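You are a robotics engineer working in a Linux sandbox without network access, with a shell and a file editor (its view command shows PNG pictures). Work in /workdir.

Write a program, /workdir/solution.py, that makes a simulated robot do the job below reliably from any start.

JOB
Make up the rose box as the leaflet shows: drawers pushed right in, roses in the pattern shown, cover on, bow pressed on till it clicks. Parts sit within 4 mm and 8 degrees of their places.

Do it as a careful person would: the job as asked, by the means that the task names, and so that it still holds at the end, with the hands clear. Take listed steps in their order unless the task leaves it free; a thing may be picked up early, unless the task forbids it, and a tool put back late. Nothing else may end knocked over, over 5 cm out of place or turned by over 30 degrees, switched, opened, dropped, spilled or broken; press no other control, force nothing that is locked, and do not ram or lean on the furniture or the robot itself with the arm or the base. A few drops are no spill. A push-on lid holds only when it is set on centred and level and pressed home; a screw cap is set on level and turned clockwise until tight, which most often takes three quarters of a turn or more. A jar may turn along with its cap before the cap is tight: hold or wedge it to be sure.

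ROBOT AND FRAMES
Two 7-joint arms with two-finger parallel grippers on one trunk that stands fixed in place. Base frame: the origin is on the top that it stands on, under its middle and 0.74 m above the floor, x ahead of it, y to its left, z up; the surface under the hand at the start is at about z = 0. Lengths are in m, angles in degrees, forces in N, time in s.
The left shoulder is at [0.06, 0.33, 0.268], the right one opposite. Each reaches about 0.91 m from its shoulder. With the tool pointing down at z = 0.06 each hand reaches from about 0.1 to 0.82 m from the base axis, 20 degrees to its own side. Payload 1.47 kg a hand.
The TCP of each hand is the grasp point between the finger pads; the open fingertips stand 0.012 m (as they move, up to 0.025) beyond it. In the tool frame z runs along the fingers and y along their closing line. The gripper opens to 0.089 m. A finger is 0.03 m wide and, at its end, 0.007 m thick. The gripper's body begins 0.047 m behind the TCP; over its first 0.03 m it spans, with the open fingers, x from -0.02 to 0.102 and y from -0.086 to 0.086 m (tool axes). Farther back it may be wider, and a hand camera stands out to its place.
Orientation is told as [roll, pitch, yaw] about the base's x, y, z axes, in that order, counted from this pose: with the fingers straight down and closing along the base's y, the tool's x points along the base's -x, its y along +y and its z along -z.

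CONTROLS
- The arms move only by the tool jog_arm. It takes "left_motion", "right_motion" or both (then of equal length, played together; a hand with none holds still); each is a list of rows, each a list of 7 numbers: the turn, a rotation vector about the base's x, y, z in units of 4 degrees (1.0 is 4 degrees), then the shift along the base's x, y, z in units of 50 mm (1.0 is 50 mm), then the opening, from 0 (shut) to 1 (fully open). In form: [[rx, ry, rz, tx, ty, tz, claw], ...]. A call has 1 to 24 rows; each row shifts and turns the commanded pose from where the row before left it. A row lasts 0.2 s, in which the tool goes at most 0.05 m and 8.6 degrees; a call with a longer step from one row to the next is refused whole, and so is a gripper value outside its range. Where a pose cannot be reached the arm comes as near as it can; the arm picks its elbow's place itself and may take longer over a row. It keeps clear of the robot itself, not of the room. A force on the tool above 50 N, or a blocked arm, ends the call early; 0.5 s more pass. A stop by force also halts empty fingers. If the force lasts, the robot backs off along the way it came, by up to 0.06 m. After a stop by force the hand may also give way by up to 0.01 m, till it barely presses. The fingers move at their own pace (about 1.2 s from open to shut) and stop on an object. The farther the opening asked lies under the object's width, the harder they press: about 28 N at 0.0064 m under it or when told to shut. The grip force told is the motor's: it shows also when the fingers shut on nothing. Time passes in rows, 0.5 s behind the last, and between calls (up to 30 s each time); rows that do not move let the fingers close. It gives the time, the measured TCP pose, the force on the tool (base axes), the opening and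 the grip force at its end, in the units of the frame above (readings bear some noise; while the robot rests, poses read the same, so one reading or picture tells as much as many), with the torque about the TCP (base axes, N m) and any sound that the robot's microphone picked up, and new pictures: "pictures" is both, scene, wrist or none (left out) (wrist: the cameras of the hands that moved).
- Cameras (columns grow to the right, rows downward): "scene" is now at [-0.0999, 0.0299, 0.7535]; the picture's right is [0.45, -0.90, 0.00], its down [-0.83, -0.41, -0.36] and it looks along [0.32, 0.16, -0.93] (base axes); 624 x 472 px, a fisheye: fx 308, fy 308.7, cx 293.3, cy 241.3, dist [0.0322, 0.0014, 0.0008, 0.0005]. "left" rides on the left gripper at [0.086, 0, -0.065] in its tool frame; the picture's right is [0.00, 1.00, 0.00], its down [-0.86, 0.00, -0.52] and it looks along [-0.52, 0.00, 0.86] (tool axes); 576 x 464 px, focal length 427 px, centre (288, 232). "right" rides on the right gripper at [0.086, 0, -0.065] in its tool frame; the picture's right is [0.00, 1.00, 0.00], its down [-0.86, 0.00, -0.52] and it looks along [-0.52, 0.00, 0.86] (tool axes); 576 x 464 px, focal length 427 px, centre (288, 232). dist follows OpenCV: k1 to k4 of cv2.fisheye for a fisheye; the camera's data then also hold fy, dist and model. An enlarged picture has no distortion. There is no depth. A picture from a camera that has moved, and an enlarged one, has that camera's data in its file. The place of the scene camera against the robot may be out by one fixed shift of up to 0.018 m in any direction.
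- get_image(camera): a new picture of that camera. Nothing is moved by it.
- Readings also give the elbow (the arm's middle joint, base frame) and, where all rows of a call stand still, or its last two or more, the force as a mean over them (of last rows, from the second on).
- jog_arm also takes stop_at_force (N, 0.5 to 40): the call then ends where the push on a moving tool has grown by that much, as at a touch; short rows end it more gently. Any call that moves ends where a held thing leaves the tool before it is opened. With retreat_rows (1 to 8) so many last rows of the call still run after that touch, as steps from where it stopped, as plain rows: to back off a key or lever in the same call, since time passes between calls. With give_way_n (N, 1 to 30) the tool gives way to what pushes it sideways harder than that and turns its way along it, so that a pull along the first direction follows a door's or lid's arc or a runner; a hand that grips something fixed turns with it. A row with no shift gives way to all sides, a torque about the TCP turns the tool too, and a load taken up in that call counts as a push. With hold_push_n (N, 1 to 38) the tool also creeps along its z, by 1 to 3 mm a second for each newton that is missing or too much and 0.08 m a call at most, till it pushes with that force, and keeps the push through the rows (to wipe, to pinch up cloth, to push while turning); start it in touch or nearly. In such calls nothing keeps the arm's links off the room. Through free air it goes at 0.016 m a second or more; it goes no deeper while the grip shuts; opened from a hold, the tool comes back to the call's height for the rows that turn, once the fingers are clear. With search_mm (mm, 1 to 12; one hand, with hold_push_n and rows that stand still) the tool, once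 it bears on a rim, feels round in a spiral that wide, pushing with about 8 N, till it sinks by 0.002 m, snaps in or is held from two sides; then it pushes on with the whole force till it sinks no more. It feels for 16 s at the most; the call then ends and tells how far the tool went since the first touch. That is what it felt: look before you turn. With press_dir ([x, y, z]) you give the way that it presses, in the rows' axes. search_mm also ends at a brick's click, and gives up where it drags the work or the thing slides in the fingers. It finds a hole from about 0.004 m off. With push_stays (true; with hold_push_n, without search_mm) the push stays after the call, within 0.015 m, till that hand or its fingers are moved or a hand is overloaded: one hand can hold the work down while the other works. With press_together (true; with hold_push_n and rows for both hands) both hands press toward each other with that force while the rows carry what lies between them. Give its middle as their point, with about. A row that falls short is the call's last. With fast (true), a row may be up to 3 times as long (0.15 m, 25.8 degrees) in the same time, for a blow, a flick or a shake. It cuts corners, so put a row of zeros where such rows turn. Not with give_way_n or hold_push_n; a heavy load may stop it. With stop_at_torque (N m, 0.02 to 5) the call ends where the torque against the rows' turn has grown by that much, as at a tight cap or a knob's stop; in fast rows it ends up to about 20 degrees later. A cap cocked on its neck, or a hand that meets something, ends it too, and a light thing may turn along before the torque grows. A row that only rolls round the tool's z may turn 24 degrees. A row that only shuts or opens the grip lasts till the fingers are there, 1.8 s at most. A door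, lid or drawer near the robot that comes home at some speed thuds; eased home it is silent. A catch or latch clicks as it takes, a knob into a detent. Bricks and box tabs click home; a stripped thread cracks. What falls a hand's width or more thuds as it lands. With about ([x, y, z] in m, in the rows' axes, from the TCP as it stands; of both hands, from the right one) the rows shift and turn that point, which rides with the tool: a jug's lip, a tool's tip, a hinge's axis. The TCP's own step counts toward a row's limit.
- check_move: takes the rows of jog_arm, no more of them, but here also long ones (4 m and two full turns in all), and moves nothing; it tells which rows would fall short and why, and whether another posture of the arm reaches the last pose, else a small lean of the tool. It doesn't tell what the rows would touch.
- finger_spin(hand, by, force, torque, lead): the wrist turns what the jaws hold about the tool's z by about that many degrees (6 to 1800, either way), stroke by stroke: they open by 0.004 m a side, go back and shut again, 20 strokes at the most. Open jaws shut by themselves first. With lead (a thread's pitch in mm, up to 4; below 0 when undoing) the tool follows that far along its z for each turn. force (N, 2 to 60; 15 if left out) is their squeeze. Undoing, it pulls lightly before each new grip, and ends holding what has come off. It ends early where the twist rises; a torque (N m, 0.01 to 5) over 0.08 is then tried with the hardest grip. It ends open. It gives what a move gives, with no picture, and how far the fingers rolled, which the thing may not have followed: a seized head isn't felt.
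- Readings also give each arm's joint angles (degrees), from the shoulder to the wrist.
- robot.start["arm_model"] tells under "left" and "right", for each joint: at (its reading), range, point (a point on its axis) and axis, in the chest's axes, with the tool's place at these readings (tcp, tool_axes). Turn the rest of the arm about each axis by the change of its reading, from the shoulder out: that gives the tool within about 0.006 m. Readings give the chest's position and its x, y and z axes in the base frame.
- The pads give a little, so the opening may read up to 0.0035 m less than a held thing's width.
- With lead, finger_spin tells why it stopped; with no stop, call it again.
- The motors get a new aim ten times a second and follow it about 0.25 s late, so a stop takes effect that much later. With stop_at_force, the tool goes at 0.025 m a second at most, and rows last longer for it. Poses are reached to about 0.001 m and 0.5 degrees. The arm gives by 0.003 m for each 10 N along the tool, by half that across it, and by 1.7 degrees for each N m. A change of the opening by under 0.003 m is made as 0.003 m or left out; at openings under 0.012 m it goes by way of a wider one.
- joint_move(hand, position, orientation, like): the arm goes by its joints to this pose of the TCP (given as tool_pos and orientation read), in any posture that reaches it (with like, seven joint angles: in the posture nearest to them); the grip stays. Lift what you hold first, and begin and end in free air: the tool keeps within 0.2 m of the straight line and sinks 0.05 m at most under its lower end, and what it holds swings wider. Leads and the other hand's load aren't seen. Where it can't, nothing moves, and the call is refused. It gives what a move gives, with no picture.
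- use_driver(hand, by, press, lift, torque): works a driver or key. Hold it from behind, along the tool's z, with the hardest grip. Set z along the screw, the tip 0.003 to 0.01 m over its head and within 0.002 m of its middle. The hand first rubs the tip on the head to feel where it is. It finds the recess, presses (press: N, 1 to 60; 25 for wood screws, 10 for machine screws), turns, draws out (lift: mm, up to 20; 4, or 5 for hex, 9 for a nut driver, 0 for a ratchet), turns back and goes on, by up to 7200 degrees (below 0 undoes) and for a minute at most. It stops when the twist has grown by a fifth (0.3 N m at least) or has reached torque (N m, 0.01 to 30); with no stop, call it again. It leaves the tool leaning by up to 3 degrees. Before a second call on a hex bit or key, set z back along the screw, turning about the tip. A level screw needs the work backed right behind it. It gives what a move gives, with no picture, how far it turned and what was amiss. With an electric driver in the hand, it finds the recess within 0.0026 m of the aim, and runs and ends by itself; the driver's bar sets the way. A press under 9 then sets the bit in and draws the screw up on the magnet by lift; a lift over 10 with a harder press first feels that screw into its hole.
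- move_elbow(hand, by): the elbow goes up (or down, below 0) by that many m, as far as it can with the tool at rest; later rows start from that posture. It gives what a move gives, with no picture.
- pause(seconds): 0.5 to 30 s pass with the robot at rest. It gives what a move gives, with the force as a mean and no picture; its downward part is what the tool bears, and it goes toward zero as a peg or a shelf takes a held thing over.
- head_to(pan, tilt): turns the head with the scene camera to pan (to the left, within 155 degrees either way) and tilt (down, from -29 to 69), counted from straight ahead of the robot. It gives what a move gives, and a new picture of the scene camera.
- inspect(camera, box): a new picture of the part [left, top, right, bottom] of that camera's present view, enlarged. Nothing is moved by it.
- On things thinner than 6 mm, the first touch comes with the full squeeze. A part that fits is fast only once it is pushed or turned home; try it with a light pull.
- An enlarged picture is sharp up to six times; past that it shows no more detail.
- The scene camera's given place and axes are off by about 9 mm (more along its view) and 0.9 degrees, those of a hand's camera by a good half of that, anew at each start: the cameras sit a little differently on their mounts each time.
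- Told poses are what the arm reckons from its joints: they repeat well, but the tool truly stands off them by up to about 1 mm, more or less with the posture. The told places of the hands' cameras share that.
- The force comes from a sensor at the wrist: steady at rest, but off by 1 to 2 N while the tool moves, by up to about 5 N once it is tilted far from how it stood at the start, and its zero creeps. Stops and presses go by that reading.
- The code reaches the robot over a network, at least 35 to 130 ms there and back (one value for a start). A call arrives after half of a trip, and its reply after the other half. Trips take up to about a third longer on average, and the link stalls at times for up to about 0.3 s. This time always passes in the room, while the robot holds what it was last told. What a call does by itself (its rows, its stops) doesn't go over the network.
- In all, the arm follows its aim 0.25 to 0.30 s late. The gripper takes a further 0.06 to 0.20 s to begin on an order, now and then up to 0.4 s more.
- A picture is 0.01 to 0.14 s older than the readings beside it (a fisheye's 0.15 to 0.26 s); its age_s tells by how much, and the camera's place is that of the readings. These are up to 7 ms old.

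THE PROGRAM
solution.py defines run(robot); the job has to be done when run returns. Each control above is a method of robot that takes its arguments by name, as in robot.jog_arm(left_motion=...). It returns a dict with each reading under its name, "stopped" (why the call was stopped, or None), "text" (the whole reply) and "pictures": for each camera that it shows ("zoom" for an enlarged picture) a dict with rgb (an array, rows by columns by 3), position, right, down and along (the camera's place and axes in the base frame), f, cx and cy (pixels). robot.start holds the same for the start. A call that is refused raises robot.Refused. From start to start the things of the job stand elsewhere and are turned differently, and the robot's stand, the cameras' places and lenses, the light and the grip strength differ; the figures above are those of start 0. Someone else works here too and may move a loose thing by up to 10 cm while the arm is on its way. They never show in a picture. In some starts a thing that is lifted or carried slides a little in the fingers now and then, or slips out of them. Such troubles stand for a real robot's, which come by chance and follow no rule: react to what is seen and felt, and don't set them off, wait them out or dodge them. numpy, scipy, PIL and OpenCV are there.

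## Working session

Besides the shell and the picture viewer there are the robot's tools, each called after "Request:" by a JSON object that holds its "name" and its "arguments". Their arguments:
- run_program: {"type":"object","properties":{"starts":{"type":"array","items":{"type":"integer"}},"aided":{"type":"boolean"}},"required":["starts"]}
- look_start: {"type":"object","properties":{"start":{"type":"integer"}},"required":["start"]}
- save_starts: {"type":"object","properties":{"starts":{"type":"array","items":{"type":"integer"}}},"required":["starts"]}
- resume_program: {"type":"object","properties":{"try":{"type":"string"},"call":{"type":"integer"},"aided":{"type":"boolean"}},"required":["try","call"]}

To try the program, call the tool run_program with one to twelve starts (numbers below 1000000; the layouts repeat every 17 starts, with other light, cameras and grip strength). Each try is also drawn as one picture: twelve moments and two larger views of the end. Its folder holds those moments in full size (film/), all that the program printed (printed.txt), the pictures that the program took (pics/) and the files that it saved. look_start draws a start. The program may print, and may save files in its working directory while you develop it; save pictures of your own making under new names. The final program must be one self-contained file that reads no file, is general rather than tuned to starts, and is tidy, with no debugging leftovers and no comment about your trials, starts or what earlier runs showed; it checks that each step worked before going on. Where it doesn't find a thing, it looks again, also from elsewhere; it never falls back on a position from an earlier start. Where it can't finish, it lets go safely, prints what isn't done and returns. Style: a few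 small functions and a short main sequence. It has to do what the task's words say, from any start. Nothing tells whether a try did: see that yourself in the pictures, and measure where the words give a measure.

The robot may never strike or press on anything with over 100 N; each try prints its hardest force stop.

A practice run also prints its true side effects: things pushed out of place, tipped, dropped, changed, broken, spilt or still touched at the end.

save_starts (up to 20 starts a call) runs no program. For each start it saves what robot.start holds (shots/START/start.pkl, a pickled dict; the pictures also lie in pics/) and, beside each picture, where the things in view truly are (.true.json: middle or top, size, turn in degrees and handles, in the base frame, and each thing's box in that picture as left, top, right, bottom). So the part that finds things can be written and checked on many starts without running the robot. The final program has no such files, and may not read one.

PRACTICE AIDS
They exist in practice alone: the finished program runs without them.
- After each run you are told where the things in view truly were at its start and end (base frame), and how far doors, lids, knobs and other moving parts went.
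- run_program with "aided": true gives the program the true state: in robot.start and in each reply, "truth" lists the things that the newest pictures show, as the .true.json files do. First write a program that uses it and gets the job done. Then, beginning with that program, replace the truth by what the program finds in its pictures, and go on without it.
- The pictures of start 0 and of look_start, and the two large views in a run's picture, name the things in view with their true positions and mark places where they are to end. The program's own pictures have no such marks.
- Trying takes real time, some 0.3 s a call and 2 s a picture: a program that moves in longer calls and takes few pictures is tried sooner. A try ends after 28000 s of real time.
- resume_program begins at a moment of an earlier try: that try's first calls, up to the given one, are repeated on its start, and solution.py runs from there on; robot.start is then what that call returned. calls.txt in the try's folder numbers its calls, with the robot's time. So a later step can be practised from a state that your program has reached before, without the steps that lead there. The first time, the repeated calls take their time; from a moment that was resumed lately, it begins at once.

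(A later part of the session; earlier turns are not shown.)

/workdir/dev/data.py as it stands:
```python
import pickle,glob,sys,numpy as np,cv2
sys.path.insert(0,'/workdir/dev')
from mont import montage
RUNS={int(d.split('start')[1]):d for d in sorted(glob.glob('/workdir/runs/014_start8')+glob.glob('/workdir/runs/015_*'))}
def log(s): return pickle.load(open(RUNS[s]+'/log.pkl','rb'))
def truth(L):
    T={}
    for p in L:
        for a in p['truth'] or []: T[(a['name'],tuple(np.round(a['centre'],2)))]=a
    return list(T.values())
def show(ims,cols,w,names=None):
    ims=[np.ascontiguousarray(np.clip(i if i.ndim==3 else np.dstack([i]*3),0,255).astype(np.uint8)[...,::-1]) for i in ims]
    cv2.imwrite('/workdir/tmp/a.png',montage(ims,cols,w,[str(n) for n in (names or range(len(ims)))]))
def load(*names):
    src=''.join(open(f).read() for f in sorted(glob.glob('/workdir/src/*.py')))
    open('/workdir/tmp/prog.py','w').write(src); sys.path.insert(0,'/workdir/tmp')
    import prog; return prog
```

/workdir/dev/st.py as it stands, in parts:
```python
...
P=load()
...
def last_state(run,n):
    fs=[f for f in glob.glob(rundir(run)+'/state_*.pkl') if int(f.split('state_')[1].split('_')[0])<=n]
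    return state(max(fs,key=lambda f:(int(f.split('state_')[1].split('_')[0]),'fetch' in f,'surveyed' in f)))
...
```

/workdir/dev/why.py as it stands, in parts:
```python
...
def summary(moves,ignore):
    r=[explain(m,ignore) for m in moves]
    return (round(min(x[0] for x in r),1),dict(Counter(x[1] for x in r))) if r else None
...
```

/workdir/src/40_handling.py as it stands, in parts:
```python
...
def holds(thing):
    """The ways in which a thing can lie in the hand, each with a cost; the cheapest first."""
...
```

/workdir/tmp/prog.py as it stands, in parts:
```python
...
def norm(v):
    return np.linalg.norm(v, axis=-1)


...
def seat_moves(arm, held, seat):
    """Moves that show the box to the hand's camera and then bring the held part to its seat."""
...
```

```bash
cd /workdir && cat src/50_fitting.py
```

```text
# ---------------------------------------------------------------- fitting the parts

LANE, LET_GO = 0.107, 0.041  # how far out of its seat a drawer is set down, and let go


def seat_moves(arm, held, seat):
    """Moves that show the box to the hand's camera and then bring the held part to its seat."""
    box, moves = arm.table.box, []
    part, out = box.seat(seat), -box.axes[:, 1]
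    for pos, axes in tool_poses(held, part):
        upright = tool_axes(heading(-axes[:, 0]))
        if part.kind == "drawer":
            sighting = aimed(upright, box.place([SEATS[seat][1][0], 0, FOAM_Z]), 0.3, 20)
            way = [pos + LANE * out + 0.08 * UP, pos + LANE * out, pos + LET_GO * out]
        elif part.is_rose:
            sighting, way = aimed(upright, box.place(HOLES[seat]), 0.21, 18), [pos + 0.04 * UP, pos]
        elif part.kind == "cover":
            sighting, way = aimed(axes, box.place([0, 0, FOAM_Z]), 0.3, 20), [pos + 0.07 * UP, pos]
        else:
            sighting, way = aimed(upright, part.pos + 0.02 * UP, 0.2, 14), [pos + 0.04 * UP, pos]
        if lean(axes) < (58 if arm.held else 47):  # a plan leaves some slack
            moves.append(Move(arm, [sighting] + [(place, axes) for place in way], 0,
                              0.042 if part.is_rose else GRIPS[part.kind].wide, held))
    return moves


def look_at_box(table, arms, yaws=range(0, 360, 30)):
    return track_box(table, look(look_moves(arms, table.box.place([0, 0, FOAM_Z]), 0.25, yaws=yaws)))[0]


def check_box(arm, view):
    """The box as it is known, if a picture that is half hidden by a large part shows it still there."""
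    box = arm.table.box
    seen = refine([view], Thing("veiled box", box.pos, box.axes) if arm.held.kind == "cover" else box, 0.12)
    off = norm(seen.place(HOLES) - box.place(HOLES)).mean()
    _say('check_box', round(off, 4), round(seen.score, 2))
    if off > 0.01:
        arm.table.update(box, replace(box, pos=seen.pos, axes=seen.axes))
        raise Trouble("the box is not where it was")
    return box


def note_drawer(table, arms, seat, knob):
    """Looks at the box, and notes by how much a drawer whose knob ends at a point stands out of its seat."""
    box = look_at_box(table, arms)
    across, along, _ = box.seat(seat).local(knob) + [0, DRAWER_HALF[1] + KNOB, 0]
    _say('drawer out', round(-along, 4), round(across, 4))
    box.ajar[seat] = -along
    if abs(across) > 0.015 or -along > 0.09:
        box.filled.remove(seat)
        del box.ajar[seat]
        raise Trouble("a drawer has missed its slot")


def set_level(arm, pos, axes):
    """Stands the held drawer on the table; if it has tipped in the fingers, it is let down and gripped anew."""
    arm.feel(pos - 0.009 * UP, axes)
    if not -0.007 < arm.pos[2] - pos[2] < 0.02:
        raise Trouble("the drawer does not come down on the table")
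    if arm.pos[2] > pos[2] + 0.002:
        _say('regrip', round(arm.pos[2] - pos[2], 4))
        held = arm.held
        arm.release(0.064)
        arm.go(pos, axes)
        arm.held = held
        arm.set_gap(GRIPS["drawer"].tight)


def fit_drawer(arm, seat, axes):
    """Slides the held drawer half way into its slot."""
    box = check_box(arm, arm.view())
    home, axes = tool_pose(arm.held, box.seat(seat))
    out = -box.axes[:, 1]
    arm.go(home + LANE * out + 0.08 * UP, axes)
    set_level(arm, at_height(home + LANE * out, home[2] - SLOT_Z), axes)
    home = at_height(home, arm.pos[2] + SLOT_Z + 0.001)
    arm.go(home + LANE * out, axes)
    if arm.feel(home + LET_GO * out, axes, force=8):
        arm.feel(home + LANE * out, axes, force=8)
        raise Trouble("the drawer jams")
    box.filled.add(seat)
    box.ajar[seat] = LET_GO
    drawer = arm.release(0.067)
    arm.go(arm.pos + 0.11 * UP, step=0.015)
    arm.set_gap(FULL_GAP)
    note_drawer(arm.table, [arm], seat, drawer.place([0, -DRAWER_HALF[1] - KNOB, 0]))


def push_moves(arms, box, seat):
    """Moves that bring shut fingers down behind the knob of a drawer and push it home."""
    out = -box.axes[:, 1]
    end = at_height(box.seat(seat).place([0, -DRAWER_HALF[1] - KNOB - FINGER_HALF, 0]), 0.012)
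    start = end + (box.ajar[seat] + 0.012) * out
    for arm, side, nod in product(arms, (90, -90), (0, 12, -12, 24, -24)):
        axes = tool_axes(box.yaw + side, nod)
        yield Move(arm, [(tip - 0.022 * axes[:, 2], axes) for tip in (start + 0.12 * UP, start, end)], 0.05 * abs(nod), 0)


def push_drawer(table, arms, seat):
    """Pushes a drawer by its knob until the box slides along with it."""
    for attempt in range(3):
        move = begin(push_moves(arms, table.box, seat))
        if not move:
            raise Trouble("there is no way to push a drawer in")
        arm, out, (above, axes), (start, _), (end, _) = move.arm, -table.box.axes[:, 1], *move.poses
        arm.set_gap(0)
        arm.go(start + 0.075 * UP, axes)
        if arm.feel(start, axes):
            raise Trouble("something stands behind a drawer")
        arm.feel(end - 0.006 * out, axes, force=10, step=0.004)
        knob = arm.pos + 0.022 * axes[:, 2] - FINGER_HALF * out
        arm.go(arm.pos + 0.015 * out, step=0.01)
        arm.go(at_height(arm.pos, above[2]))
        arm.set_gap(FULL_GAP)
        note_drawer(table, [arm], seat, knob)
        if table.box.ajar[seat] < 0.0025 + 0.0005 * attempt:
            del table.box.ajar[seat]
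            return
    raise Trouble("a drawer does not go right in")


def aim_rose(arm, tip, axes):
    """Notes where the held rose's stem ends, and gives the tool's axes, near these, that stand it upright."""
    stem = unit(arm.held.pos - tip)
    arm.held = replace(arm.held, pos=tip + HEAD_TO_TIP * stem, axes=turning(arm.held.axes[:, 2], stem) @ arm.held.axes)
    spin = Rotation.from_matrix(turning(axes @ stem, UP)).as_rotvec()
    return Rotation.from_rotvec(spin * ramp(np.degrees(norm(spin)), 3, 8)).as_matrix() @ axes


def plant_rose(arm, seat, axes):
    """Sticks the held rose into its hole; where its stem meets the foam, the height tells how to aim better."""
    table, sighting = arm.table, (arm.pos, arm.axes)
    view = arm.view()
    known = table.box
    box, holes = track_box(table, view)
    if norm(box.pos - known.pos) > 0.015:
        raise Trouble("the box has been moved")
    hole = at_height(holes.get(seat, box.place(HOLES[seat])), FOAM_Z)
    seen = find_stem_tip(view, arm.load)
    tip = (seen - arm.pos) @ arm.axes if seen is not None else arm.held.place([0, 0, -HEAD_TO_TIP])
    _say('tip', (tip * 1000).round(1), (arm.held.place([0, 0, -HEAD_TO_TIP]) * 1000).round(1), seen is not None, seat in holes, len(holes), _held(arm))
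    for offset in ((0, 0), (0, 0), (-3, 0), (3, 0), (0, 3), (0, -3)):
        axes = aim_rose(arm, tip, axes)
        above = hole - axes @ (tip + np.r_[offset, 0] / 1000)
        arm.go(above + 0.012 * UP, axes)
        below = above - (STEM + 0.006) * UP
        touched = arm.feel(below, axes, expected=0.01)
        if 0.006 < above[2] - arm.pos[2] < STEM - 0.004:  # the stem rubs in its hole
            arm.feel(below, axes, force=6, expected=0.01)
        depth = above[2] - arm.pos[2]
        _say('depth', round(depth, 4), arm.readings[arm.side + '_ft_force'])
        if depth > 0.015:
            break
        ray = tip - CAMERA_PLACE
        tip = tip + ray * np.clip(depth - 0.001, -0.005, 0.005) / (axes @ ray)[2]
        arm.go(arm.pos + (0.01 + max(depth, 0)) * UP)
    else:
        raise Trouble("a rose does not find its hole")
    if not touched:
        arm.go(*sighting)
        unload(arm)
        raise Trouble("a rose sits askew in the fingers")
    box.filled.add(seat)
    arm.release(0.042)
    arm.go(arm.pos + 0.04 * UP, step=0.01)
    arm.go(*sighting)
    goal = box.seat(seat)
    rose = search([arm.view()], rose_poses(goal.kind, goal.pos, FOAM_Z, 30), 0.02, 0.0015)[0]
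    _say('planted', round(1000 * norm(rose.pos - goal.pos), 1), round(rose.score, 2), rose.tilt)
    if rose.tilt > 1 or rose.score < 0.3 or norm(rose.pos - goal.pos) > 0.007:
        box.filled.remove(seat)
        raise Trouble("a rose does not stand in its hole")


def nest_cover(arm, goal, corner):
    """Lowers one corner of the held cover beside the foam, draws it against the foam, and lets the rest down."""
    signs = np.r_[corner, 0]
    point = signs * np.r_[FOAM_HALF, 0]

    def pose(out, height, tilt):
        axes = goal.axes @ turn("XY", -3.2 * tilt * signs[1], 2.5 * tilt * signs[0])
        place = goal.place(point + out * signs) + height * UP - axes @ point
        return tool_pose(arm.held, replace(goal, pos=place, axes=axes))

    for step in ((0.003, 0.014, 1), (0.003, 0.002, 1), (-0.004, 0.002, 1), (-0.003, 0.003, 0), (-0.003, -0.005, 0)):
        arm.feel(*pose(*step), force=5, step=0.004)
        _say('nest', step, (arm.pos - pose(*step)[0]).round(4))
    return goal.moved(-0.003 * goal.axes @ signs)


def put_cover(arm, seat, axes):
    """Puts the held cover on, and feels with the open fingers whether its top is as low as it should be."""
    view, grip = arm.view(), GRIPS["cover"]
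    box = check_box(arm, view)
    guesses = [arm.load.turned(angle).moved(-sag * UP)
               for angle, sag in product(np.arange(-10, 10.1, 0.5), (-0.0015, 0, 0.0015, 0.003, 0.0045, 0.006))]
    seen = search([View(arm.camera, view.picture)], guesses, 0.001, 0.0012)[0]
    _say('cover in hand', _err(seen), _err(arm.load), _held(arm))
    if seen.score > 0.06:
        arm.held = seen.seen_from(arm.pos, arm.axes)
    goal = max((box.seat(seat), box.seat(seat).turned(180)), key=lambda goal: goal.axes[:, 0] @ arm.load.axes[:, 0])
    arm.go(*tool_pose(arm.held, goal.moved(0.06 * UP)))
    for corner in ((1, 1), (-1, -1), (1, -1)):
        goal = nest_cover(arm, goal, corner)
        cover = arm.release(grip.wide)
        arm.feel(arm.pos - 0.016 * UP, force=5)
        top = arm.lowest()
        _say('cover top', round(top, 4))
        if top < goal.pos[2] + COVER_Z + 0.002:
            arm.table.update(box, box.moved(goal.pos - box.seat(seat).pos)).filled.add(seat)
            return arm.go(arm.pos + 0.09 * UP, step=0.015)
        arm.go(arm.pos + 0.004 * UP)
        arm.set_gap(grip.tight)
        arm.held = replace(cover, pos=at_height(cover.pos, top - COVER_Z)).seen_from(arm.pos, arm.axes)
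        arm.feel(arm.pos + 0.015 * UP, force=10)
    raise Trouble("the cover does not go down")


def press_home(arm, **options):
    """Presses down harder and harder until something has clicked."""
    for force in (20, 30, 38):
        if not arm.clicked:
            arm.jog(rows=8, hold_push_n=force, press_dir=[0, 0, -1], **options)
            _say('press', force, arm.pos, arm.readings[arm.side + '_ft_force'])


def put_bow(arm, seat, axes):
    """Feels the held bow onto the cover's peg and presses it till it clicks, with the shut fingers if need be."""
    box, view = arm.table.box, arm.view()
    peg = refine([view], Thing("peg", box.seat(COVER).pos), 0.02)
    seen = peg if peg.score > 0.5 else refine([view], box.seat(COVER), 0.02)
    shift = seen.pos - box.seat(COVER).pos
    _say('peg', shift.round(4), peg.score, _held(arm))
    if seen.score < 0.1 or norm(shift) > 0.01:
        raise Trouble("the box is not where it was")
    pos = box.seat(seat).pos + shift / 2 - axes @ arm.held.pos
    arm.go(pos + 0.03 * UP, axes)
    arm.clicked = False
    arm.feel(pos - 0.004 * UP, axes)
    _say('bow', (arm.pos - pos).round(4), arm.readings[arm.side + '_ft_force'])
    press_home(arm, search_mm=6)
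    _say('bow', (arm.pos - pos).round(4), arm.readings[arm.side + '_ft_force'])
    if not arm.clicked and arm.pos[2] > pos[2] + 0.01:
        raise Trouble("the bow does not find its peg")
    bow = arm.release(GRIPS["bow"].wide)
    arm.go(arm.pos + 0.04 * UP, step=0.015)
    if not arm.clicked:
        arm.set_gap(0)
        arm.go(at_height(bow.pos, arm.pos[2]), tool_axes(heading(-axes[:, 0])))
        arm.feel(arm.pos - 0.04 * UP)
        press_home(arm)
    if not arm.clicked:
        raise Trouble("the bow does not click")
    box.filled.add(seat)
    arm.go(arm.pos + 0.05 * UP, step=0.015)


FITTERS = {"drawer": fit_drawer, "cover": put_cover, "bow": put_bow, **dict.fromkeys(COLOURS, plant_rose)}
```

```bash
cd /workdir && cat src/30_survey.py
```

```text
# ---------------------------------------------------------------- looking over the table

class Bench:
    """The robot with its two arms and its scene camera, and what it knows of the table."""

    def __init__(self, robot):
        self.robot, self.table, self.camera = robot, Table(), Camera()
        readings = dict(robot.start)
        self.arms = [Arm(side, robot, readings, self.table) for side in ("right", "left")]
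        self.arms[0].other, self.arms[1].other = self.arms[::-1]
        self.calibrated = False

    free_arms = property(lambda self: [arm for arm in self.arms if not arm.held])
    filled = property(lambda self: self.table.box.filled if self.table.box else set())

    def rest(self):
        for arm in sorted(self.arms, key=lambda arm: arm.pos[2]):
            arm.choose_home()
            arm.rest()

    def scene(self):
        """The table from above, joined from three enlarged pictures of the scene camera."""
        picture = self.robot.head_to(pan=10, tilt=58)["pictures"]["scene"]
        view, tiles = View(Camera(), picture), []
        for y in (-0.28, 0.14, 0.58):
            ray = unit([0.36, y, 0] - view.eye) @ view.axes
            middle = view.centre + view.focal * np.arccos(ray[2]) * unit(ray[:2])
            box = np.r_[(middle - 145).clip(0), np.minimum(middle + 145, np.subtract(picture["rgb"].shape[1::-1], 1))]
            tiles.append(self.robot.inspect(camera="scene", box=box.astype(int).tolist())["pictures"]["zoom"])
        view = View(self.camera, flatten(tiles))
        hide_robot(view, self.arms)
        return view


def side_looks(arms, box, side):
    """Moves that show the box's top and its front (side 1) or its back (side -1)."""
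    yaws = box.yaw + 90 * side + np.array([0, 15, -15, 30, -30])
    return look_moves(arms, box.place([0, -0.03 * side, 0.05]), 0.27, (52, 45), yaws)


def learn_box(bench):
    """Calibrates both hands' cameras on the holes of the box, and finds on which side its slots are."""
    table, evidence = bench.table, 0.0
    for arm in bench.arms:
        sightings = []
        for side in (0, 1, -1, 2):
            box = table.box
            if side in (1, -1):
                view = look(side_looks([arm], box, side))
            elif len(sightings) < 3:
                yaws = heading(arm.axes[:, 0]) + np.arange(-120, 121, 30) if side else range(0, 360, 30)
                view = look(look_moves([arm], box.place([0, 0, FOAM_Z]), 0.25, (59, 50) if side else (88, 72), yaws))
            else:
                break
            box = view and refine([view], box, 0.12)
            holes = find_holes(view, box) if box else {}
            if len(holes) >= 6:
                sightings.append((view, list(holes), view.pixels(np.array(list(holes.values())))))
                box = table.update(table.box, calibrate(arm.camera, sightings, box))
            if box and box.score > 0.25:
                evidence += slot_evidence(view, box) - slot_evidence(view, box.turned(180))
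    if evidence == 0:
        raise Trouble("the box and its slots are not to be seen")
    table.update(table.box, table.box.turned(0 if evidence > 0 else 180))
    bench.calibrated = True


def locate_leaflet(table, scene):
    leaflet = refine([scene], find(scene, Thing("leaflet", MIDDLE), 0.6, [0])[0], 0.04)
    table.things = [thing for thing in table.things if thing.kind != "leaflet"] + [refine([scene], leaflet)]


def locate_box(bench, scene):
    """Finds the box, and moves the scene camera's view to where the hands' cameras see it."""
    table = bench.table
    box = replace(table.box or Thing("box", MIDDLE), pos=MIDDLE)
    table.things = [refine([scene], find(scene, box, 0.6, range(-90, 90, 3))[0])]
    rough = table.box
    locate_leaflet(table, scene)
    if not bench.calibrated:
        table.find_walls(scene, 0.075)
        table.map_clutter([scene], keep=False)
        bench.rest()
        learn_box(bench)
    else:
        box, holes = track_box(table, look(look_moves(bench.arms, rough.place([0, 0, FOAM_Z]), 0.28)))
        box.filled.difference_update(holes)
    scene.camera.mount[3:6] += (table.box.pos - rough.pos) @ scene.told_axes
    locate_leaflet(table, scene)


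def track_box(table, view, least=0.15):
    """Follows the box in a hand's picture; gives it, with the holes that show empty."""
    box = view and refine([view], table.box, 0.12)
    if not box or box.score < least:
        raise Trouble("the box is not where it was")
    holes = find_holes(view, box)
    return table.update(table.box, fit_to_holes(box, holes) if holes else box), holes


def sweep(bench, views, most):
    """Adds hands' pictures of those parts of the table that none of the views shows."""
    table = bench.table
    grid = table.grid + 0.03 * UP
    unseen = (clearance(np.insert(grid, 3, 0.015, -1), table.solids()) > 0) & (abs(grid[..., 0] - 0.28) < 0.3)
    unseen &= np.min([norm(grid[..., :2] - shoulder[:2]) for shoulder in SHOULDER.values()], axis=0) < 0.7
    unseen &= norm(grid - table.box.pos) < 0.62
    for view in views:
        unseen &= view.sample("seen", grid) < 0.5
    for _ in range(most):
        patches = ndimage.binary_opening(unseen, np.ones((7, 7)))
        if not patches.any():
            return
        spot = grid[patches][ndimage.gaussian_filter(patches * 1.0, 14)[patches].argmax()]
        view = look(move for distance in (0.38, 0.3) for move in look_moves(bench.arms, spot, distance, (80, 65)))
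        unseen &= norm(grid - spot) > 0.06
        if view:
            views.append(view)
            unseen &= ndimage.minimum_filter(view.sample("seen", grid), 5) < 0.5


def guesses_in(view, kind, table):
    """Where things of a kind may be in a view of the table."""
    middle = at_height(view.onto(view.eye + view.axes[:, 2], 0), 0) if view.picture["along"][2] > -1 else MIDDLE
    reach = 0.62 if middle is MIDDLE else 0.3
    if kind in COLOURS:
        return search([view], rose_poses(kind, middle, 0, 30), reach, 0.003, 7)
    if kind == "cover":
        pegs = search([view], [Thing("peg", middle)], reach, 0.002, 3)
        return [find(view, Thing(kind, at_height(peg.pos, 0)), 0.012, range(-90, 90, 2))[0] for peg in pegs]
    yaws = {"drawer": range(-180, 180, 10), "rack": range(-90, 90, 4), "bow": [0]}[kind]
    on_top = find(view, table.box.seat(BOW), 0.08, yaws) if kind == "bow" and COVER in table.box.filled else []
    return on_top + find(view, Thing(kind, middle), reach, yaws, 3)


def sight(table, views, thing):
    """A thing as some close views show it, or None if it isn't there."""
    if thing.is_rose:
        seen = refine_rose(views, thing, table.floor)
    elif thing.kind == "cover":
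        peg = refine(views, Thing("peg", thing.pos))  # unless a lamp's glare hides it
        seen = refine(views, thing) if peg.score < 0.6 else refine(views, replace(thing, pos=peg.pos), 0.003)
    else:
        seen = refine(views, thing)
    return seen if seen.score > LEAST_SCORE[thing.kind] else None


def examine(bench, views, guess):
    """Checks a guess in hands' pictures from close by, taken now if need be; gives it back if none can be had."""
    middle = guess.pos if guess.is_rose else guess.pos + 0.03 * UP
    radius, distance = {"cover": (0.07, 0.3), "rack": (0.07, 0.32)}.get(guess.kind, (0.035, 0.25))
    close = [view for view in views if norm(view.eye - middle) < distance + 0.09 and view.shows(middle, radius)
             and unit(view.eye - middle)[2] > 0.78]
    for needed in range(1, 3 if guess.is_rose and bench.table.floor(middle) != RACK_Z else 2):
        if len(close) < needed:
            yaws = heading(close[0].eye - middle) + np.arange(-90, 91, 30) if close else range(0, 360, 30)
            view = look(look_moves(bench.arms, middle, distance, (62, 72) if close else (88, 72, 59, 45), yaws))
            close += [view] * bool(view)
            views += [view] * bool(view)
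        if not close:
            return guess
        close.sort(key=lambda view: norm(view.eye - middle))
        guess = sight(bench.table, close[:needed], guess)
        if not guess:
            return None
    return guess


def gather(bench, views, kind, count, earlier):
    """Puts up to so many things of a kind on the table's list, trying the likeliest places first."""
    table = bench.table
    guesses = [guess for view in views for guess in guesses_in(view, kind, table)]
    earlier = [replace(thing, score=LEAST_SCORE[kind]) for thing in earlier if thing.kind == kind]
    trusted = earlier or [guess for guess in guesses if guess.score >= LEAST_SCORE[kind]]  # without a close look
    tried = []
    for guess in sorted(guesses + earlier, key=lambda guess: -guess.score):
        if len(table.all(kind)) >= count or len(tried) >= count + 3 or guess.score < 0.7 * LEAST_SCORE[kind]:
            break
        if is_new(table, guess) and all(norm(guess.pos - place) > 0.03 for place in tried):
            thing = examine(bench, views, guess)
            if thing is not guess or guess in trusted:
                tried.append(guess.pos)
                table.things += [thing] * bool(thing and is_new(table, thing))


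def is_new(table, thing):
    """Whether a thing could be at its place, given what is already known to be on the table."""
    kinds = COLOURS if thing.is_rose else [thing.kind]
    known = [other for other in table.things + table.box.contents() if other.kind in kinds]
    if any(norm((other.pos - thing.pos)[:2]) < 0.03 for other in known):
        return False
    leaflet = table.all("leaflet")[0].local(thing.pos)
    behind = leaflet[0] > 0.025 and abs(leaflet[1]) < 0.2
    stray = thing.kind == "rack" and norm(thing.pos - table.box.pos) > 0.55
    return not (behind or stray) and clearance(np.r_[thing.pos, 0], STAND + table.walls) > 0 and thing.pos[0] > -0.05


def wanted(bench):
    """How many things of each kind should be loose on the table."""
    counts = Counter(["rack"] + [SEATS[number][0] for number in bench.table.box.open_seats(range(len(SEATS)))])
    counts.subtract(arm.held.kind for arm in bench.arms if arm.held)
    return {kind: counts[kind] for kind in ("rack", "cover", "drawer", "bow", "purple", "red", "white")}


def survey(bench):
    """Finds everything anew: first from above, then with the hands' cameras."""
    table, earlier, first = bench.table, bench.table.things, not bench.table.known.any()
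    bench.rest()
    scene = bench.scene()
    locate_box(bench, scene)
    views, more = [scene], []
    sweep(bench, views, 4 * first)
    for thorough in (False, True):
        for kind, count in wanted(bench).items():
            if thorough and len(table.all(kind)) < count and not more:
                more = views[1:]
                sweep(bench, more, 10)
                views = [scene] + more
            if len(table.all(kind)) < count:
                table.map_clutter([scene], keep=False)
                gather(bench, views, kind, count, earlier)
    align(scene, [thing for thing in table.things if thing.kind != "leaflet"])
    locate_leaflet(table, scene)
    if first:
        table.find_walls(scene, 0.04)
    table.map_clutter(views)
```

```bash
cd /workdir && cat dev/why.py dev/lg.sh dev/st.py; ls runs/039_start25 | head -60
```

```text
from st import *
def explain(move,ignore):
    t=move.arm.table; solids=t.solids(ignore)
    if not all(P.norm(pos - P.SHOULDER[move.arm.side]) < 0.88 for pos,_ in move.poses): return np.inf,'far'
    c=P.closeness(move,solids)
    if c+move.cost>=P.WORST_COST:
        hands=[P.hand_with(move.gap, move.held)] * max(len(move.poses) - 1, 1) + [P.hand_balls(move.gap)]
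        balls=np.concatenate([P.placed(h,*p) for h,p in zip(hands,move.poses)])
        obs={'table':(balls[:,2]-balls[:,3]+0.003).min(),'wall':P.clearance(balls,t.walls).min(),'stand':P.clearance(balls,P.STAND).min()}
        for th in t.things:
            if th not in ignore: obs[th.kind]=min(obs.get(th.kind,1),P.clearance(balls,th.solids()).min())
        k=min(obs,key=obs.get); return np.inf,(k if obs[k]<0.003 else 'clutter')
    for i,p in enumerate(move.poses):
        q=P.inverse(move.arm.side,*p)
        if not len(q): return np.inf,f'ik{i}'
        if not np.isfinite(move.arm.posture_cost(q,solids).min()):
            return np.inf,f'links{i}'+('W' if np.isfinite(move.arm.posture_cost(q,[s for s in solids if s not in t.walls]).min()) else '')
    pc=move.arm.choose_postures(move,solids)
    return move.cost+c+pc,('ok' if move.cost+c+pc<P.WORST_COST else 'drift' if not np.isfinite(pc) else 'dear')
from collections import Counter
def summary(moves,ignore):
    r=[explain(m,ignore) for m in moves]
    return (round(min(x[0] for x in r),1),dict(Counter(x[1] for x in r))) if r else None
def why(b,th,seats=None):
    seats=seats or P.seats_for(th,b.table.box.open_seats(range(16)))[:1]
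    for arm in b.arms:
        for c,held in P.holds(th):
            tk=summary(P.take_moves(arm,held,th),[th])
            st_=summary([m for s in seats for m in P.seat_moves(arm,held,s)],[th]) if tk else None
            if tk and (np.isfinite(tk[0]) or '-v' in sys.argv and st_): print(arm.side[0],round(np.degrees(np.arctan2(held.axes[0,2],-held.axes[2,2]))),'take',float(tk[0]),tk[1],'seat',st_ and float(st_[0]))
if __name__=='__main__':
    run,n=sys.argv[1].split(':'); b=last_state(run,int(n)); xy=np.array(eval(sys.argv[2]))
    th=min(b.table.things,key=lambda t:P.norm(t.pos[:2]-xy)); print(th.kind,th.pos.round(3),round(th.tilt),round(P.heading(th.axes[:,2 if th.is_rose else 0])))
    why(b,th)
#!/bin/bash
# lg.sh RUN from to [pattern to drop]
awk -F'[][ ]' -v a=${2:-0} -v b=${3:-99999} '$2>=a && $2<=b' /workdir/runs/$1*/log.txt | grep -v "${4:-REFUSED\|drawers at\|restore_room\| tip \| depth \| nest }" | cut -c1-175
import sys,pickle,json,glob,numpy as np,cv2
sys.path.insert(0,'/workdir/dev')
from data import load,show
P=load()
P._say=print; P._fmt=lambda l:[t.kind for t in l]; P._err=lambda t:t.kind
def state(f):
    b=pickle.load(open(f,'rb'))
    for k,v in dict(struck=[],move=None,failed=[],box_place=b.__dict__.get("box_place")).items(): b.table.__dict__.setdefault(k,v)
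    t=b.table
    for a in b.arms: a.__dict__.setdefault('clicked',False)
    while len(t.walls)<3: t.walls.append(P.wall(((1,0,0),(0,1,0),(0,-1,0))[len(t.walls)],2))
    if t.grid.shape[0]>200:
        for k in('grid','known','clutter','to_clutter','to_unknown'): setattr(t,k,getattr(t,k)[72:258].copy())
        t.eye=np.array([-0.1,0.03,0.75])
    for t in b.table.things+b.table.reserved+[a.held for a in b.arms if a.held]: t.__dict__.setdefault('ajar',{})
    return b
def plot(b,extra=(),scale=1):
    t=b.table; g=t.grid
    im=np.full(g.shape,255,np.uint8); im[~t.known]=(190,190,190); im[t.clutter]=(0,0,0)
    col={'box':(0,150,0),'drawer':(255,0,255),'cover':(0,150,255),'bow':(220,200,0),'rack':(140,80,0),'red':(255,0,0),'white':(100,200,200),'purple':(120,0,200),'leaflet':(255,150,150),'lane':(0,255,0)}
    for w in t.walls+P.STAND: im[w.distance(g+[0,0,0.02])<0]=(120,120,120)
    for th in list(t.things)+list(extra):
        for z in (0.01,0.05,0.1)[:3 if th.kind=='leaflet' else 2]:
            im[P.clearance(np.insert(g+[0,0,z],3,0.003,-1),th.solids())<0]=col[th.kind]
    return im[3:168][::-1,::-1]
def pic(path):
    d=json.load(open(path[:-4]+'.json')); d['rgb']=cv2.imread(path)[...,::-1].copy(); return d
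import re
def rundir(run): return glob.glob(f'/workdir/runs/{run}*')[0]
def official(run,n):
    """number in calls.txt of harness call n"""
    return n-sum(int(m.group(1))<=n for m in re.finditer(r'\[(\d+) \d+s\] REFUSED',open(rundir(run)+'/log.txt').read()))
def pictures(run):
    """{harness call: file}"""
    d=rundir(run); log=open(d+'/log.txt').read()
    ref={int(m.group(1)) for m in re.finditer(r'\[(\d+) \d+s\] REFUSED',log)}
    fs=[f for f in sorted(glob.glob(d+'/pics/*.png'),key=lambda f:int(f.split('/')[-1].split('_')[0])) if not f.split('/')[-1].startswith('000')]
    if glob.glob(d+'/shots.txt'): return dict(zip(map(int,open(d+'/shots.txt').read().split()),fs[-len(open(d+'/shots.txt').read().split()):]))
    out={}; n=0
    for l in open(d+'/calls.txt').read().strip().split('\n'):
        n+=1
        while n in ref: n+=1
        if l.split()[-1] in('get_image','inspect','head_to'): out[n]=fs[len(out)]
    return out
def last_state(run,n):
    fs=[f for f in glob.glob(rundir(run)+'/state_*.pkl') if int(f.split('state_')[1].split('_')[0])<=n]
    return state(max(fs,key=lambda f:(int(f.split('state_')[1].split('_')[0]),'fetch' in f,'surveyed' in f)))
def moves(run):
    f=open(rundir(run)+'/moves.pkl','rb'); out=[]
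    try:
        while 1: out.append(pickle.load(f))
    except EOFError: return out
def view_at(run,n):
    """bench state and masked view of the newest picture at harness call n"""
    ps=pictures(run); k=max(k for k in ps if k<=n); b=last_state(run,k)
    for m in moves(run):
        if m['n']<=k: b.arms[0].readings.update(m['r'])
    arm=[a for a in b.arms if a.side in ps[k]][0]; v=P.View(arm.camera,pic(ps[k])); P.hide_robot(v,b.arms); return b,arm,v
def overlay(v,things,im=None):
    im=v.picture['rgb'].copy() if im is None else im
    for t in things:
        for ch,pts in t.parts(): cv2.polylines(im,[v.outline(pts)],True,(0,255,0),1)
    return im
if __name__=='__main__':
    bs=[state(f) for f in sys.argv[1:]]
    show([plot(b) for b in bs],min(len(bs),2),600,[f.split('/')[1] for f in sys.argv[1:]])
calls.txt
film
film.png
log.txt
moves.pkl
pics
printed.txt
shots.txt
solution.py
state_0_survey.pkl
state_120_fetch.pkl
state_155_fetch.pkl
state_188_restore_room.pkl
state_196_fetch.pkl
state_214_fetch.pkl
state_232_fetch.pkl
state_256_fetch.pkl
state_261_survey.pkl
state_292_fetch.pkl
state_292_restore_room.pkl
state_292_surveyed.pkl
state_297_survey.pkl
state_328_fetch.pkl
state_328_restore_room.pkl
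state_328_surveyed.pkl
state_334_survey.pkl
state_367_fetch.pkl
state_367_restore_room.pkl
state_367_surveyed.pkl
state_373_survey.pkl
state_407_fetch.pkl
state_407_restore_room.pkl
state_407_surveyed.pkl
state_413_survey.pkl
state_445_fetch.pkl
state_445_restore_room.pkl
state_445_surveyed.pkl
state_451_survey.pkl
state_483_fetch.pkl
state_483_restore_room.pkl
state_483_surveyed.pkl
state_489_survey.pkl
state_520_fetch.pkl
state_520_restore_room.pkl
state_520_surveyed.pkl
state_62_make_room.pkl
state_62_surveyed.pkl
state_72_survey.pkl
state_90_make_room.pkl
state_90_surveyed.pkl
surveys.txt
```

```bash
cd /workdir/dev && ./lg.sh 039_start25 0 340 | head -70; timeout 500 python3 why.py 039_start25:256 0.494,0.612 -v
```

```text
[62 99s] surveyed walls [0.71, 0.86, 2.0] missing {} real 90s
[62 99s] == make_room real 90 cpu 14
[62 99s] room 5.0 [0. 0. 0.] [cover(0.243,0.100,0.000 y-7 s0.47)<1.1,-2.5 -2.0>] left 1
[62 99s] set aside cover(0.243,0.100,0.000 y-7 s0.47)<1.1,-2.5 -2.0> left [ 0.15 -0.15  0.  ] 3.8 166
[66 134s] hover cover(0.242,0.103,0.000 y-7 s0.52)<0.4,-0.3 -2.2> [0.0022 0.0027 0.    ] 0.94
[71 142s] TROUBLE there is no room to put the cover down | unload:1613 < set_aside:1602 < clear_away:2004 < <genexpr>:2019
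[90 182s] surveyed walls [0.71, 0.86, 2.0] missing {} real 387s
[90 182s] == make_room real 387 cpu 180
[90 182s] room 5.8 [-0.045 -0.09   0.   ] [] right 18
[99 211s]    text: stopped in row 3 (right hand): the held thing left the tool; the commanded pose is now the measured one
[120 248s] == fetch [12 13] real 461 cpu 190
[120 248s] plan drawer(0.419,0.105,0.000 y175 s0.64)<0.5,0.2 0.2> right 12 3.9 180
[126 256s] hover drawer(0.419,0.105,0.000 y175 s0.69)<0.0,0.6 0.2> [-0.0008  0.0003  0.    ] 0.54
[134 269s] check_box 0.0012 0.7
[144 289s] drawer out 0.0414 -0.0
[155 310s] drawer out -0.0006 0.0009
[155 310s] == fetch [13] real 524 cpu 193
[155 310s] plan drawer(0.499,0.075,0.000 y-180 s0.64)<0.8,-0.5 0.0> right 13 3.0 180
[161 318s] hover drawer(0.499,0.075,0.000 y-180 s0.71)<1.5,-0.2 0.0> [ 0.     -0.0005  0.    ] 0.5
[168 331s] check_box 0.002 0.29
[178 350s] drawer out 0.0428 -0.0006
[188 370s] drawer out -0.001 -0.0021
[196 393s] == fetch [0 1 2 3] real 604 cpu 199
[196 393s] plan purple(0.425,0.333,0.019 y84 t80 s0.75)<1.2,0.9 t80> left 2 2.7 140
[201 400s] hover purple(0.422,0.333,0.019 y84 t80 s0.63)<-1.8,0.3 t80> [0.0001 0.0006 0.    ] 0.62
[214 423s] planted 0.5 0.96 0.0
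[214 423s] == fetch [0 1 3] real 628 cpu 201
[214 423s] plan red(0.134,0.642,0.046 y0 s0.50)<0.9,2.0 t0> left 3 1.5 180
[219 432s] hover red(0.131,0.640,0.046 y0 s0.87)<-1.6,-0.0 t0> [-0.0008  0.0001  0.    ] 0.8
[232 450s] planted 1.1 0.96 0.0
[232 450s] == fetch [0 1] real 653 cpu 203
[232 450s] plan white(0.304,0.556,0.053 y0 s0.42)<-1.6,3.2 t0> left 1 4.1 165
[237 465s] hover white(0.304,0.553,0.053 y0 s0.76)<-1.8,-0.0 t0> [-0.0004  0.0006  0.    ] 0.63
[256 492s] planted 2.4 0.78 0.0
[256 492s] == fetch [0] real 700 cpu 213
[256 492s] nudge red(0.494,0.612,0.046 y0 s0.50)<1.4,1.7 t0> [0.035 0.02  0.   ] 6
[259 531s] TROUBLE a red rose had to be worked free | work_free:2039 < fetch:2091 < complete:2107
[292 586s] surveyed walls [0.71, 0.86, 2.0] missing {} real 994s
[292 586s] == fetch [0] real 994 cpu 434
[292 586s] nudge red(0.495,0.613,0.046 y0 s0.88)<2.1,2.7 t0> [0.035 0.02  0.   ] 6
[295 626s] TROUBLE a red rose had to be worked free | work_free:2039 < fetch:2091 < complete:2107
[328 684s] surveyed walls [0.71, 0.86, 2.0] missing {} real 1200s
[328 684s] == fetch [0] real 1200 cpu 571
[328 684s] nudge red(0.494,0.612,0.046 y0 s0.87)<1.5,2.4 t0> [0.035 0.02  0.   ] 6
[332 726s] TROUBLE a red rose had to be worked free | work_free:2039 < fetch:2091 < complete:2107
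red [0.494 0.612 0.046] 0 0
r 0 take inf {'far': 24} seat inf
r -15 take inf {'far': 24} seat inf
r -30 take inf {'far': 48} seat inf
r 15 take inf {'far': 24} seat inf
r -45 take inf {'far': 48} seat inf
r 30 take inf {'far': 24} seat inf
r 45 take inf {'far': 24} seat inf
l 0 take 0.6 {'ok': 24} seat inf
l -15 take 0.6 {'ok': 24} seat inf
l -30 take 0.7 {'ok': 42, 'leaflet': 6} seat inf
l 15 take 0.6 {'ok': 24} seat inf
l -45 take 1.1 {'red': 4, 'white': 4, 'purple': 2, 'links2': 2, 'ok': 20, 'leaflet': 8, 'wall': 6, 'ik1': 2} seat inf
l -60 take 2.3 {'rack': 12, 'ok': 8, 'leaflet': 6, 'wall': 20, 'red': 2} seat None
l 30 take 0.7 {'wall': 1, 'ok': 23} seat inf
l 45 take 0.8 {'wall': 12, 'ok': 8, 'links0': 3, 'links2': 1} seat inf
l 60 take 1.4 {'wall': 13, 'ok': 3, 'red': 2, 'white': 4, 'links0': 1, 'leaflet': 1} seat None
```

```bash
cd /workdir/dev && python3 st.py ../runs/039_start25/state_62_make_room.pkl ../runs/039_start25/state_256_fetch.pkl; cat k26.py | head -40; ls ../tmp | head
```

```text
from k1 import *
np.set_printoptions(suppress=True,linewidth=160)
run='038_start25'
b=last_state(run,54); t=b.table; ms=moves(run); arm=b.arms[1]
cov=t.all('cover')[0]; t.reserved=[t.box]+P.lanes(t.box)
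plan=P.good_plan(P.relays(b,cov,False),4); print(plan.goal.pos,plan.goal.yaw,plan.cost)
m=[m for m in ms if m['n']==61][0]; b.arms[0].readings.update(m['r']); print(arm.pos)
m=[m for m in ms if m['n']==63][0]; b.arms[0].readings.update(m['r'])
arm.held=cov.moved([0,0,0.11]).seen_from(arm.pos,arm.axes); t.things.remove(cov)
for mv in list(P.ranked(P.put_moves(arm,arm.held,plan.goal)))[:4]:
    way=arm.route(mv.postures,[]); print(round(mv.cost,2),mv.postures[0].round(),arm.margins(mv.postures[:1]).T.round(3),[w.round() for w in way])
print(arm.joints,arm.margins(arm.joints[None]).T.round(3))
for goal in (plan.goal,P.Thing('cover',np.array([0.13,-0.15,0]))):
  for mv in list(P.ranked(P.put_moves(arm,arm.held,goal)))[:2]:
    g=mv.postures[0]; V=arm.vias(g); print('goal',g.round(),len(mv.postures),'vias',len(V),'reach goal',sum(arm.way_is_clear(v,g) for v in V),'from start',sum(arm.way_is_clear(arm.joints,v) for v in V))
    pos,ax=[p[0] for p in P.forward('left',g)[2:]]; ab=P.inverse('left',pos+0.1*P.UP,ax); ab=ab[P.norm(ab-g).argmin()]
    print('  above',ab.round(),arm.margins(ab[None]).T.round(3),'way',arm.margins(np.linspace(ab,g,17)).min(1).round(3),'goal',arm.margins(g[None]).T.round(3), 'mast',P.clearance(P.arm_balls('left',[g,ab])[:,3:],P.MAST).min(1).round(3))
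a.png
b.png
jm.pkl
jogs.pkl
o1.txt
o2.txt
prog.py
scenes0.png
scenes1.png
scenes2.png
```

View /workdir/tmp/a.png

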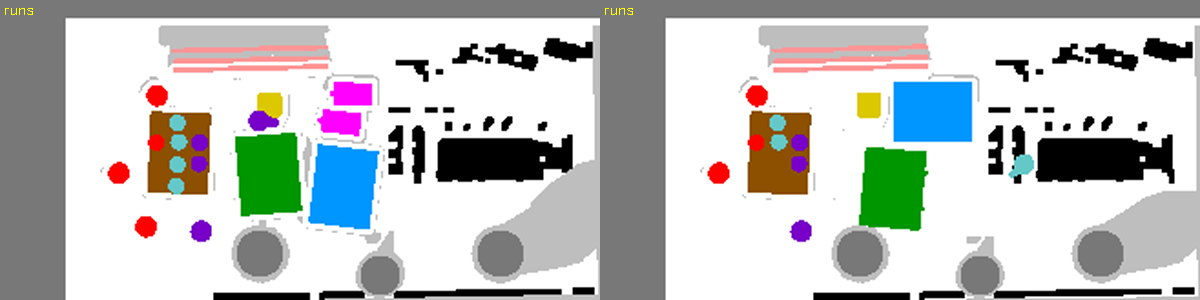

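```bash
cd /workdir/dev && cat > k27.py <<'E'
from why import *
np.set_printoptions(suppress=True,linewidth=160,precision=3)
b=last_state('039_start25',256); t=b.table
print('box',t.box.pos,t.box.yaw,t.box.filled)
th=min(t.things,key=lambda x:P.norm(x.pos[:2]-[0.494,0.612]))
for arm in b.arms:
    print(arm.side,arm.held and arm.held.kind,arm.pos)
    for c,held in P.holds(th):
        print(arm.side[0],round(np.degrees(np.arctan2(held.axes[0,2],-held.axes[2,2]))),summary(P.seat_moves(arm,held,0),[th]))
print([(x.kind,x.pos.round(2)) for x in t.things if not x.is_rose], t.reserved)
E
timeout 500 python3 k27.py
```

```text
box [0.239 0.24  0.   ] -5.033048911297784 {1, 2, 3, 12, 13}
right None [ 0.416 -0.534  0.41 ]
r 0 (inf, {'stand': 23, 'box': 1})
r -15 (inf, {'stand': 23, 'box': 1})
r -30 (inf, {'stand': 23, 'box': 1})
r 15 (inf, {'stand': 20, 'links0': 2, 'box': 2})
r -45 (inf, {'stand': 20, 'box': 4})
r -60 None
r 30 (inf, {'stand': 20, 'links0': 2, 'box': 2})
r 45 (inf, {'stand': 19, 'box': 4, 'links0': 1})
r 60 None
left None [0.238 0.304 0.209]
l 0 (inf, {'stand': 23, 'box': 1})
l -15 (inf, {'stand': 23, 'box': 1})
l -30 (inf, {'stand': 23, 'box': 1})
l 15 (inf, {'stand': 20, 'ik0': 2, 'box': 2})
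l -45 (inf, {'stand': 20, 'box': 4})
l -60 None
l 30 (inf, {'stand': 20, 'ik0': 2, 'box': 2})
l 45 (inf, {'stand': 19, 'box': 4, 'ik0': 1})
l 60 None
[('box', array([0.24, 0.24, 0.  ])), ('rack', array([0.34, 0.55, 0.  ])), ('bow', array([0.47, 0.3 , 0.  ])), ('leaflet', array([0.56, 0.36, 0.  ])), ('cover', array([0.45, 0.13, 0.  ]))] []
```

```bash
cd /workdir/dev && ./lg.sh 039_start41 0 470 | head -70; python3 st.py $(ls ../runs/039_start41/state_*make_room.pkl | sort -t_ -k3 -n | head -6)
```

```text
[53 89s] surveyed walls [0.71, 0.85, 2.0] missing {} real 77s
[53 89s] == make_room real 77 cpu 14
[53 89s] room 4.4 [0. 0. 0.] [cover(0.226,0.108,0.000 y-9 s0.52)<1.4,-0.2 -0.2>] left 1
[53 89s] set aside cover(0.226,0.108,0.000 y-9 s0.52)<1.4,-0.2 -0.2> right [0.17 0.07 0.  ] 1.7 180
[59 113s] hover cover(0.225,0.107,0.000 y-9 s0.33)<0.2,-0.5 -0.2> [0.0013 0.0002 0.    ] 0.83
[69 133s] == fetch [12 13] real 126 cpu 22
[69 133s] plan drawer(0.486,0.237,0.000 y170 s0.61)<0.7,-0.3 0.0> left 13 2.2 180
[77 145s] hover drawer(0.486,0.237,0.000 y170 s0.69)<1.2,-0.8 0.0> [-0.0165 -0.0049  0.    ] 0.12
[77 145s] TROUBLE a drawer is not where it was | hover:1516 < take:1521 < fetch:2085
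[107 190s] surveyed walls [0.71, 0.85, 2.0] missing {} real 182s
[107 190s] == make_room real 182 cpu 32
[107 190s] room 1.4 [0. 0. 0.] [] left 1
[107 190s] == fetch [12 13] real 185 cpu 33
[107 190s] plan drawer(0.455,0.236,0.000 y171 s0.57)<0.9,0.3 -0.4> left 13 4.8 168
[113 200s] hover drawer(0.455,0.235,0.000 y171 s0.70)<0.7,-0.6 -0.4> [-0.0005  0.0002  0.    ] 0.51
[116 204s] TROUBLE the fingers met something above a drawer | take:1530 < fetch:2085 < complete:2107
[148 254s] surveyed walls [0.71, 0.85, 2.0] missing {} real 248s
[148 254s] == make_room real 248 cpu 44
[148 254s] room 1.2 [0. 0. 0.] [] left 1
[148 254s] == fetch [12 13] real 251 cpu 45
[148 254s] plan drawer(0.427,0.078,0.000 y-174 s0.57)<0.8,-0.5 0.4> left 12 3.5 180
[154 266s] hover drawer(0.428,0.078,0.000 y-174 s0.71)<1.3,-0.8 0.4> [0.0004 0.0004 0.    ] 0.5
[161 278s] check_box 0.0028 0.25
[171 297s] drawer out 0.0419 -0.0001
[183 323s] drawer out -0.0005 0.0012
[183 323s] == fetch [13] real 304 cpu 47
[183 323s] plan drawer(0.455,0.236,0.000 y171 s0.59)<1.0,0.1 0.6> left 13 5.5 168
[191 334s] hover drawer(0.456,0.235,0.000 y171 s0.70)<1.9,-0.3 0.6> [ 0.0003 -0.      0.    ] 0.49
[196 342s]    text: stopped in row 5 (left hand): the held thing left the tool; the commanded pose is now the measured one
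[196 342s] TROUBLE the left hand has lost hold of the drawer | call:849 < jog:866 < go:880 < take:1539
[226 387s] surveyed walls [0.71, 0.85, 2.0] missing {} real 365s
[226 387s] == make_room real 365 cpu 57
[226 387s] room 0.1 [0. 0. 0.] [] left 1
[226 387s] == fetch [13] real 366 cpu 59
[226 387s] plan drawer(0.454,0.235,0.000 y171 s0.62)<0.3,0.1 0.2> left 13 5.9 180
[232 397s] hover drawer(0.454,0.235,0.000 y171 s0.66)<0.4,0.2 -0.4> [-0.0005  0.0001  0.    ] 0.49
[235 401s] TROUBLE the fingers met something above a drawer | take:1530 < fetch:2085 < complete:2107
[265 445s] surveyed walls [0.71, 0.85, 2.0] missing {} real 421s
[265 445s] == make_room real 421 cpu 69
[265 445s] room -0.1 [0. 0. 0.] [] left 1
[265 445s] == fetch [13] real 422 cpu 70
[265 445s] set aside drawer(0.460,0.230,0.000 y165 s0.60)<0.5,-0.3 0.2> right [0.33 0.13 0.  ] 5.5 168
[271 458s] hover drawer(0.459,0.231,0.000 y165 s0.74)<-0.7,0.2 -0.4> [-0.      0.0003  0.    ] 0.5
[274 462s] TROUBLE the fingers met something above a drawer | take:1530 < set_aside:1601 < fetch:2079
[305 508s] surveyed walls [0.71, 0.85, 2.0] missing {} real 474s
[305 508s] == make_room real 474 cpu 81
[305 508s] room 0.5 [0. 0. 0.] [] left 1
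[305 508s] == fetch [13] real 475 cpu 83
[305 508s] set aside drawer(0.460,0.231,0.000 y165 s0.63)<0.4,0.3 0.4> right [0.43 0.07 0.  ] 7.7 168
[311 525s] hover drawer(0.459,0.231,0.000 y165 s0.77)<-0.6,-0.2 -0.2> [-0.     -0.0001  0.    ] 0.44
[314 528s] TROUBLE the fingers met something above a drawer | take:1530 < set_aside:1601 < fetch:2079
[345 577s] surveyed walls [0.71, 0.85, 2.0] missing {} real 530s
[345 577s] == make_room real 530 cpu 94
[345 577s] room -0.1 [0. 0. 0.] [] left 1
[345 577s] == fetch [13] real 531 cpu 95
[345 577s] set aside drawer(0.460,0.231,0.000 y165 s0.64)<0.6,0.3 -0.2> left [0.43 0.07 0.  ] 7.9 156
[349 587s] hover drawer(0.461,0.231,0.000 y165 s0.69)<1.4,0.2 0.4> [ 0.0008 -0.0001  0.    ] 0.47
[359 606s] == fetch [13] real 555 cpu 99
[359 606s] plan drawer(0.430,0.070,0.000 y-90 s0.00)<0.5,0.0 0.0> left 13 1.5 180
[366 614s] hover drawer(0.432,0.070,0.000 y-90 s0.72)<1.1,0.3 0.0> [-0.0009  0.      0.    ] 0.5
[373 624s] check_box 0.0014 0.28
[383 644s] drawer out 0.1002 -0.0012
[383 644s] TROUBLE a drawer has missed its slot | note_drawer:1702 < fit_drawer:1736 < fit:2062 < fetch:2085
[427 726s] surveyed walls [0.71, 0.85, 2.0] missing {} real 661s
[427 726s] == make_room real 661 cpu 115
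[427 726s] room -0.2 [0. 0. 0.] [] left 1
[427 726s] == fetch [13] real 663 cpu 116
[427 726s] plan drawer(0.435,0.300,0.000 y25 s0.61)<1.5,-0.3 0.8> left 13 1.7 180
[433 737s] hover drawer(0.435,0.300,0.000 y25 s0.70)<1.9,0.2 0.8> [ 0.     -0.0002  0.    ] 0.62
[440 746s] check_box 0.0005 0.8
```

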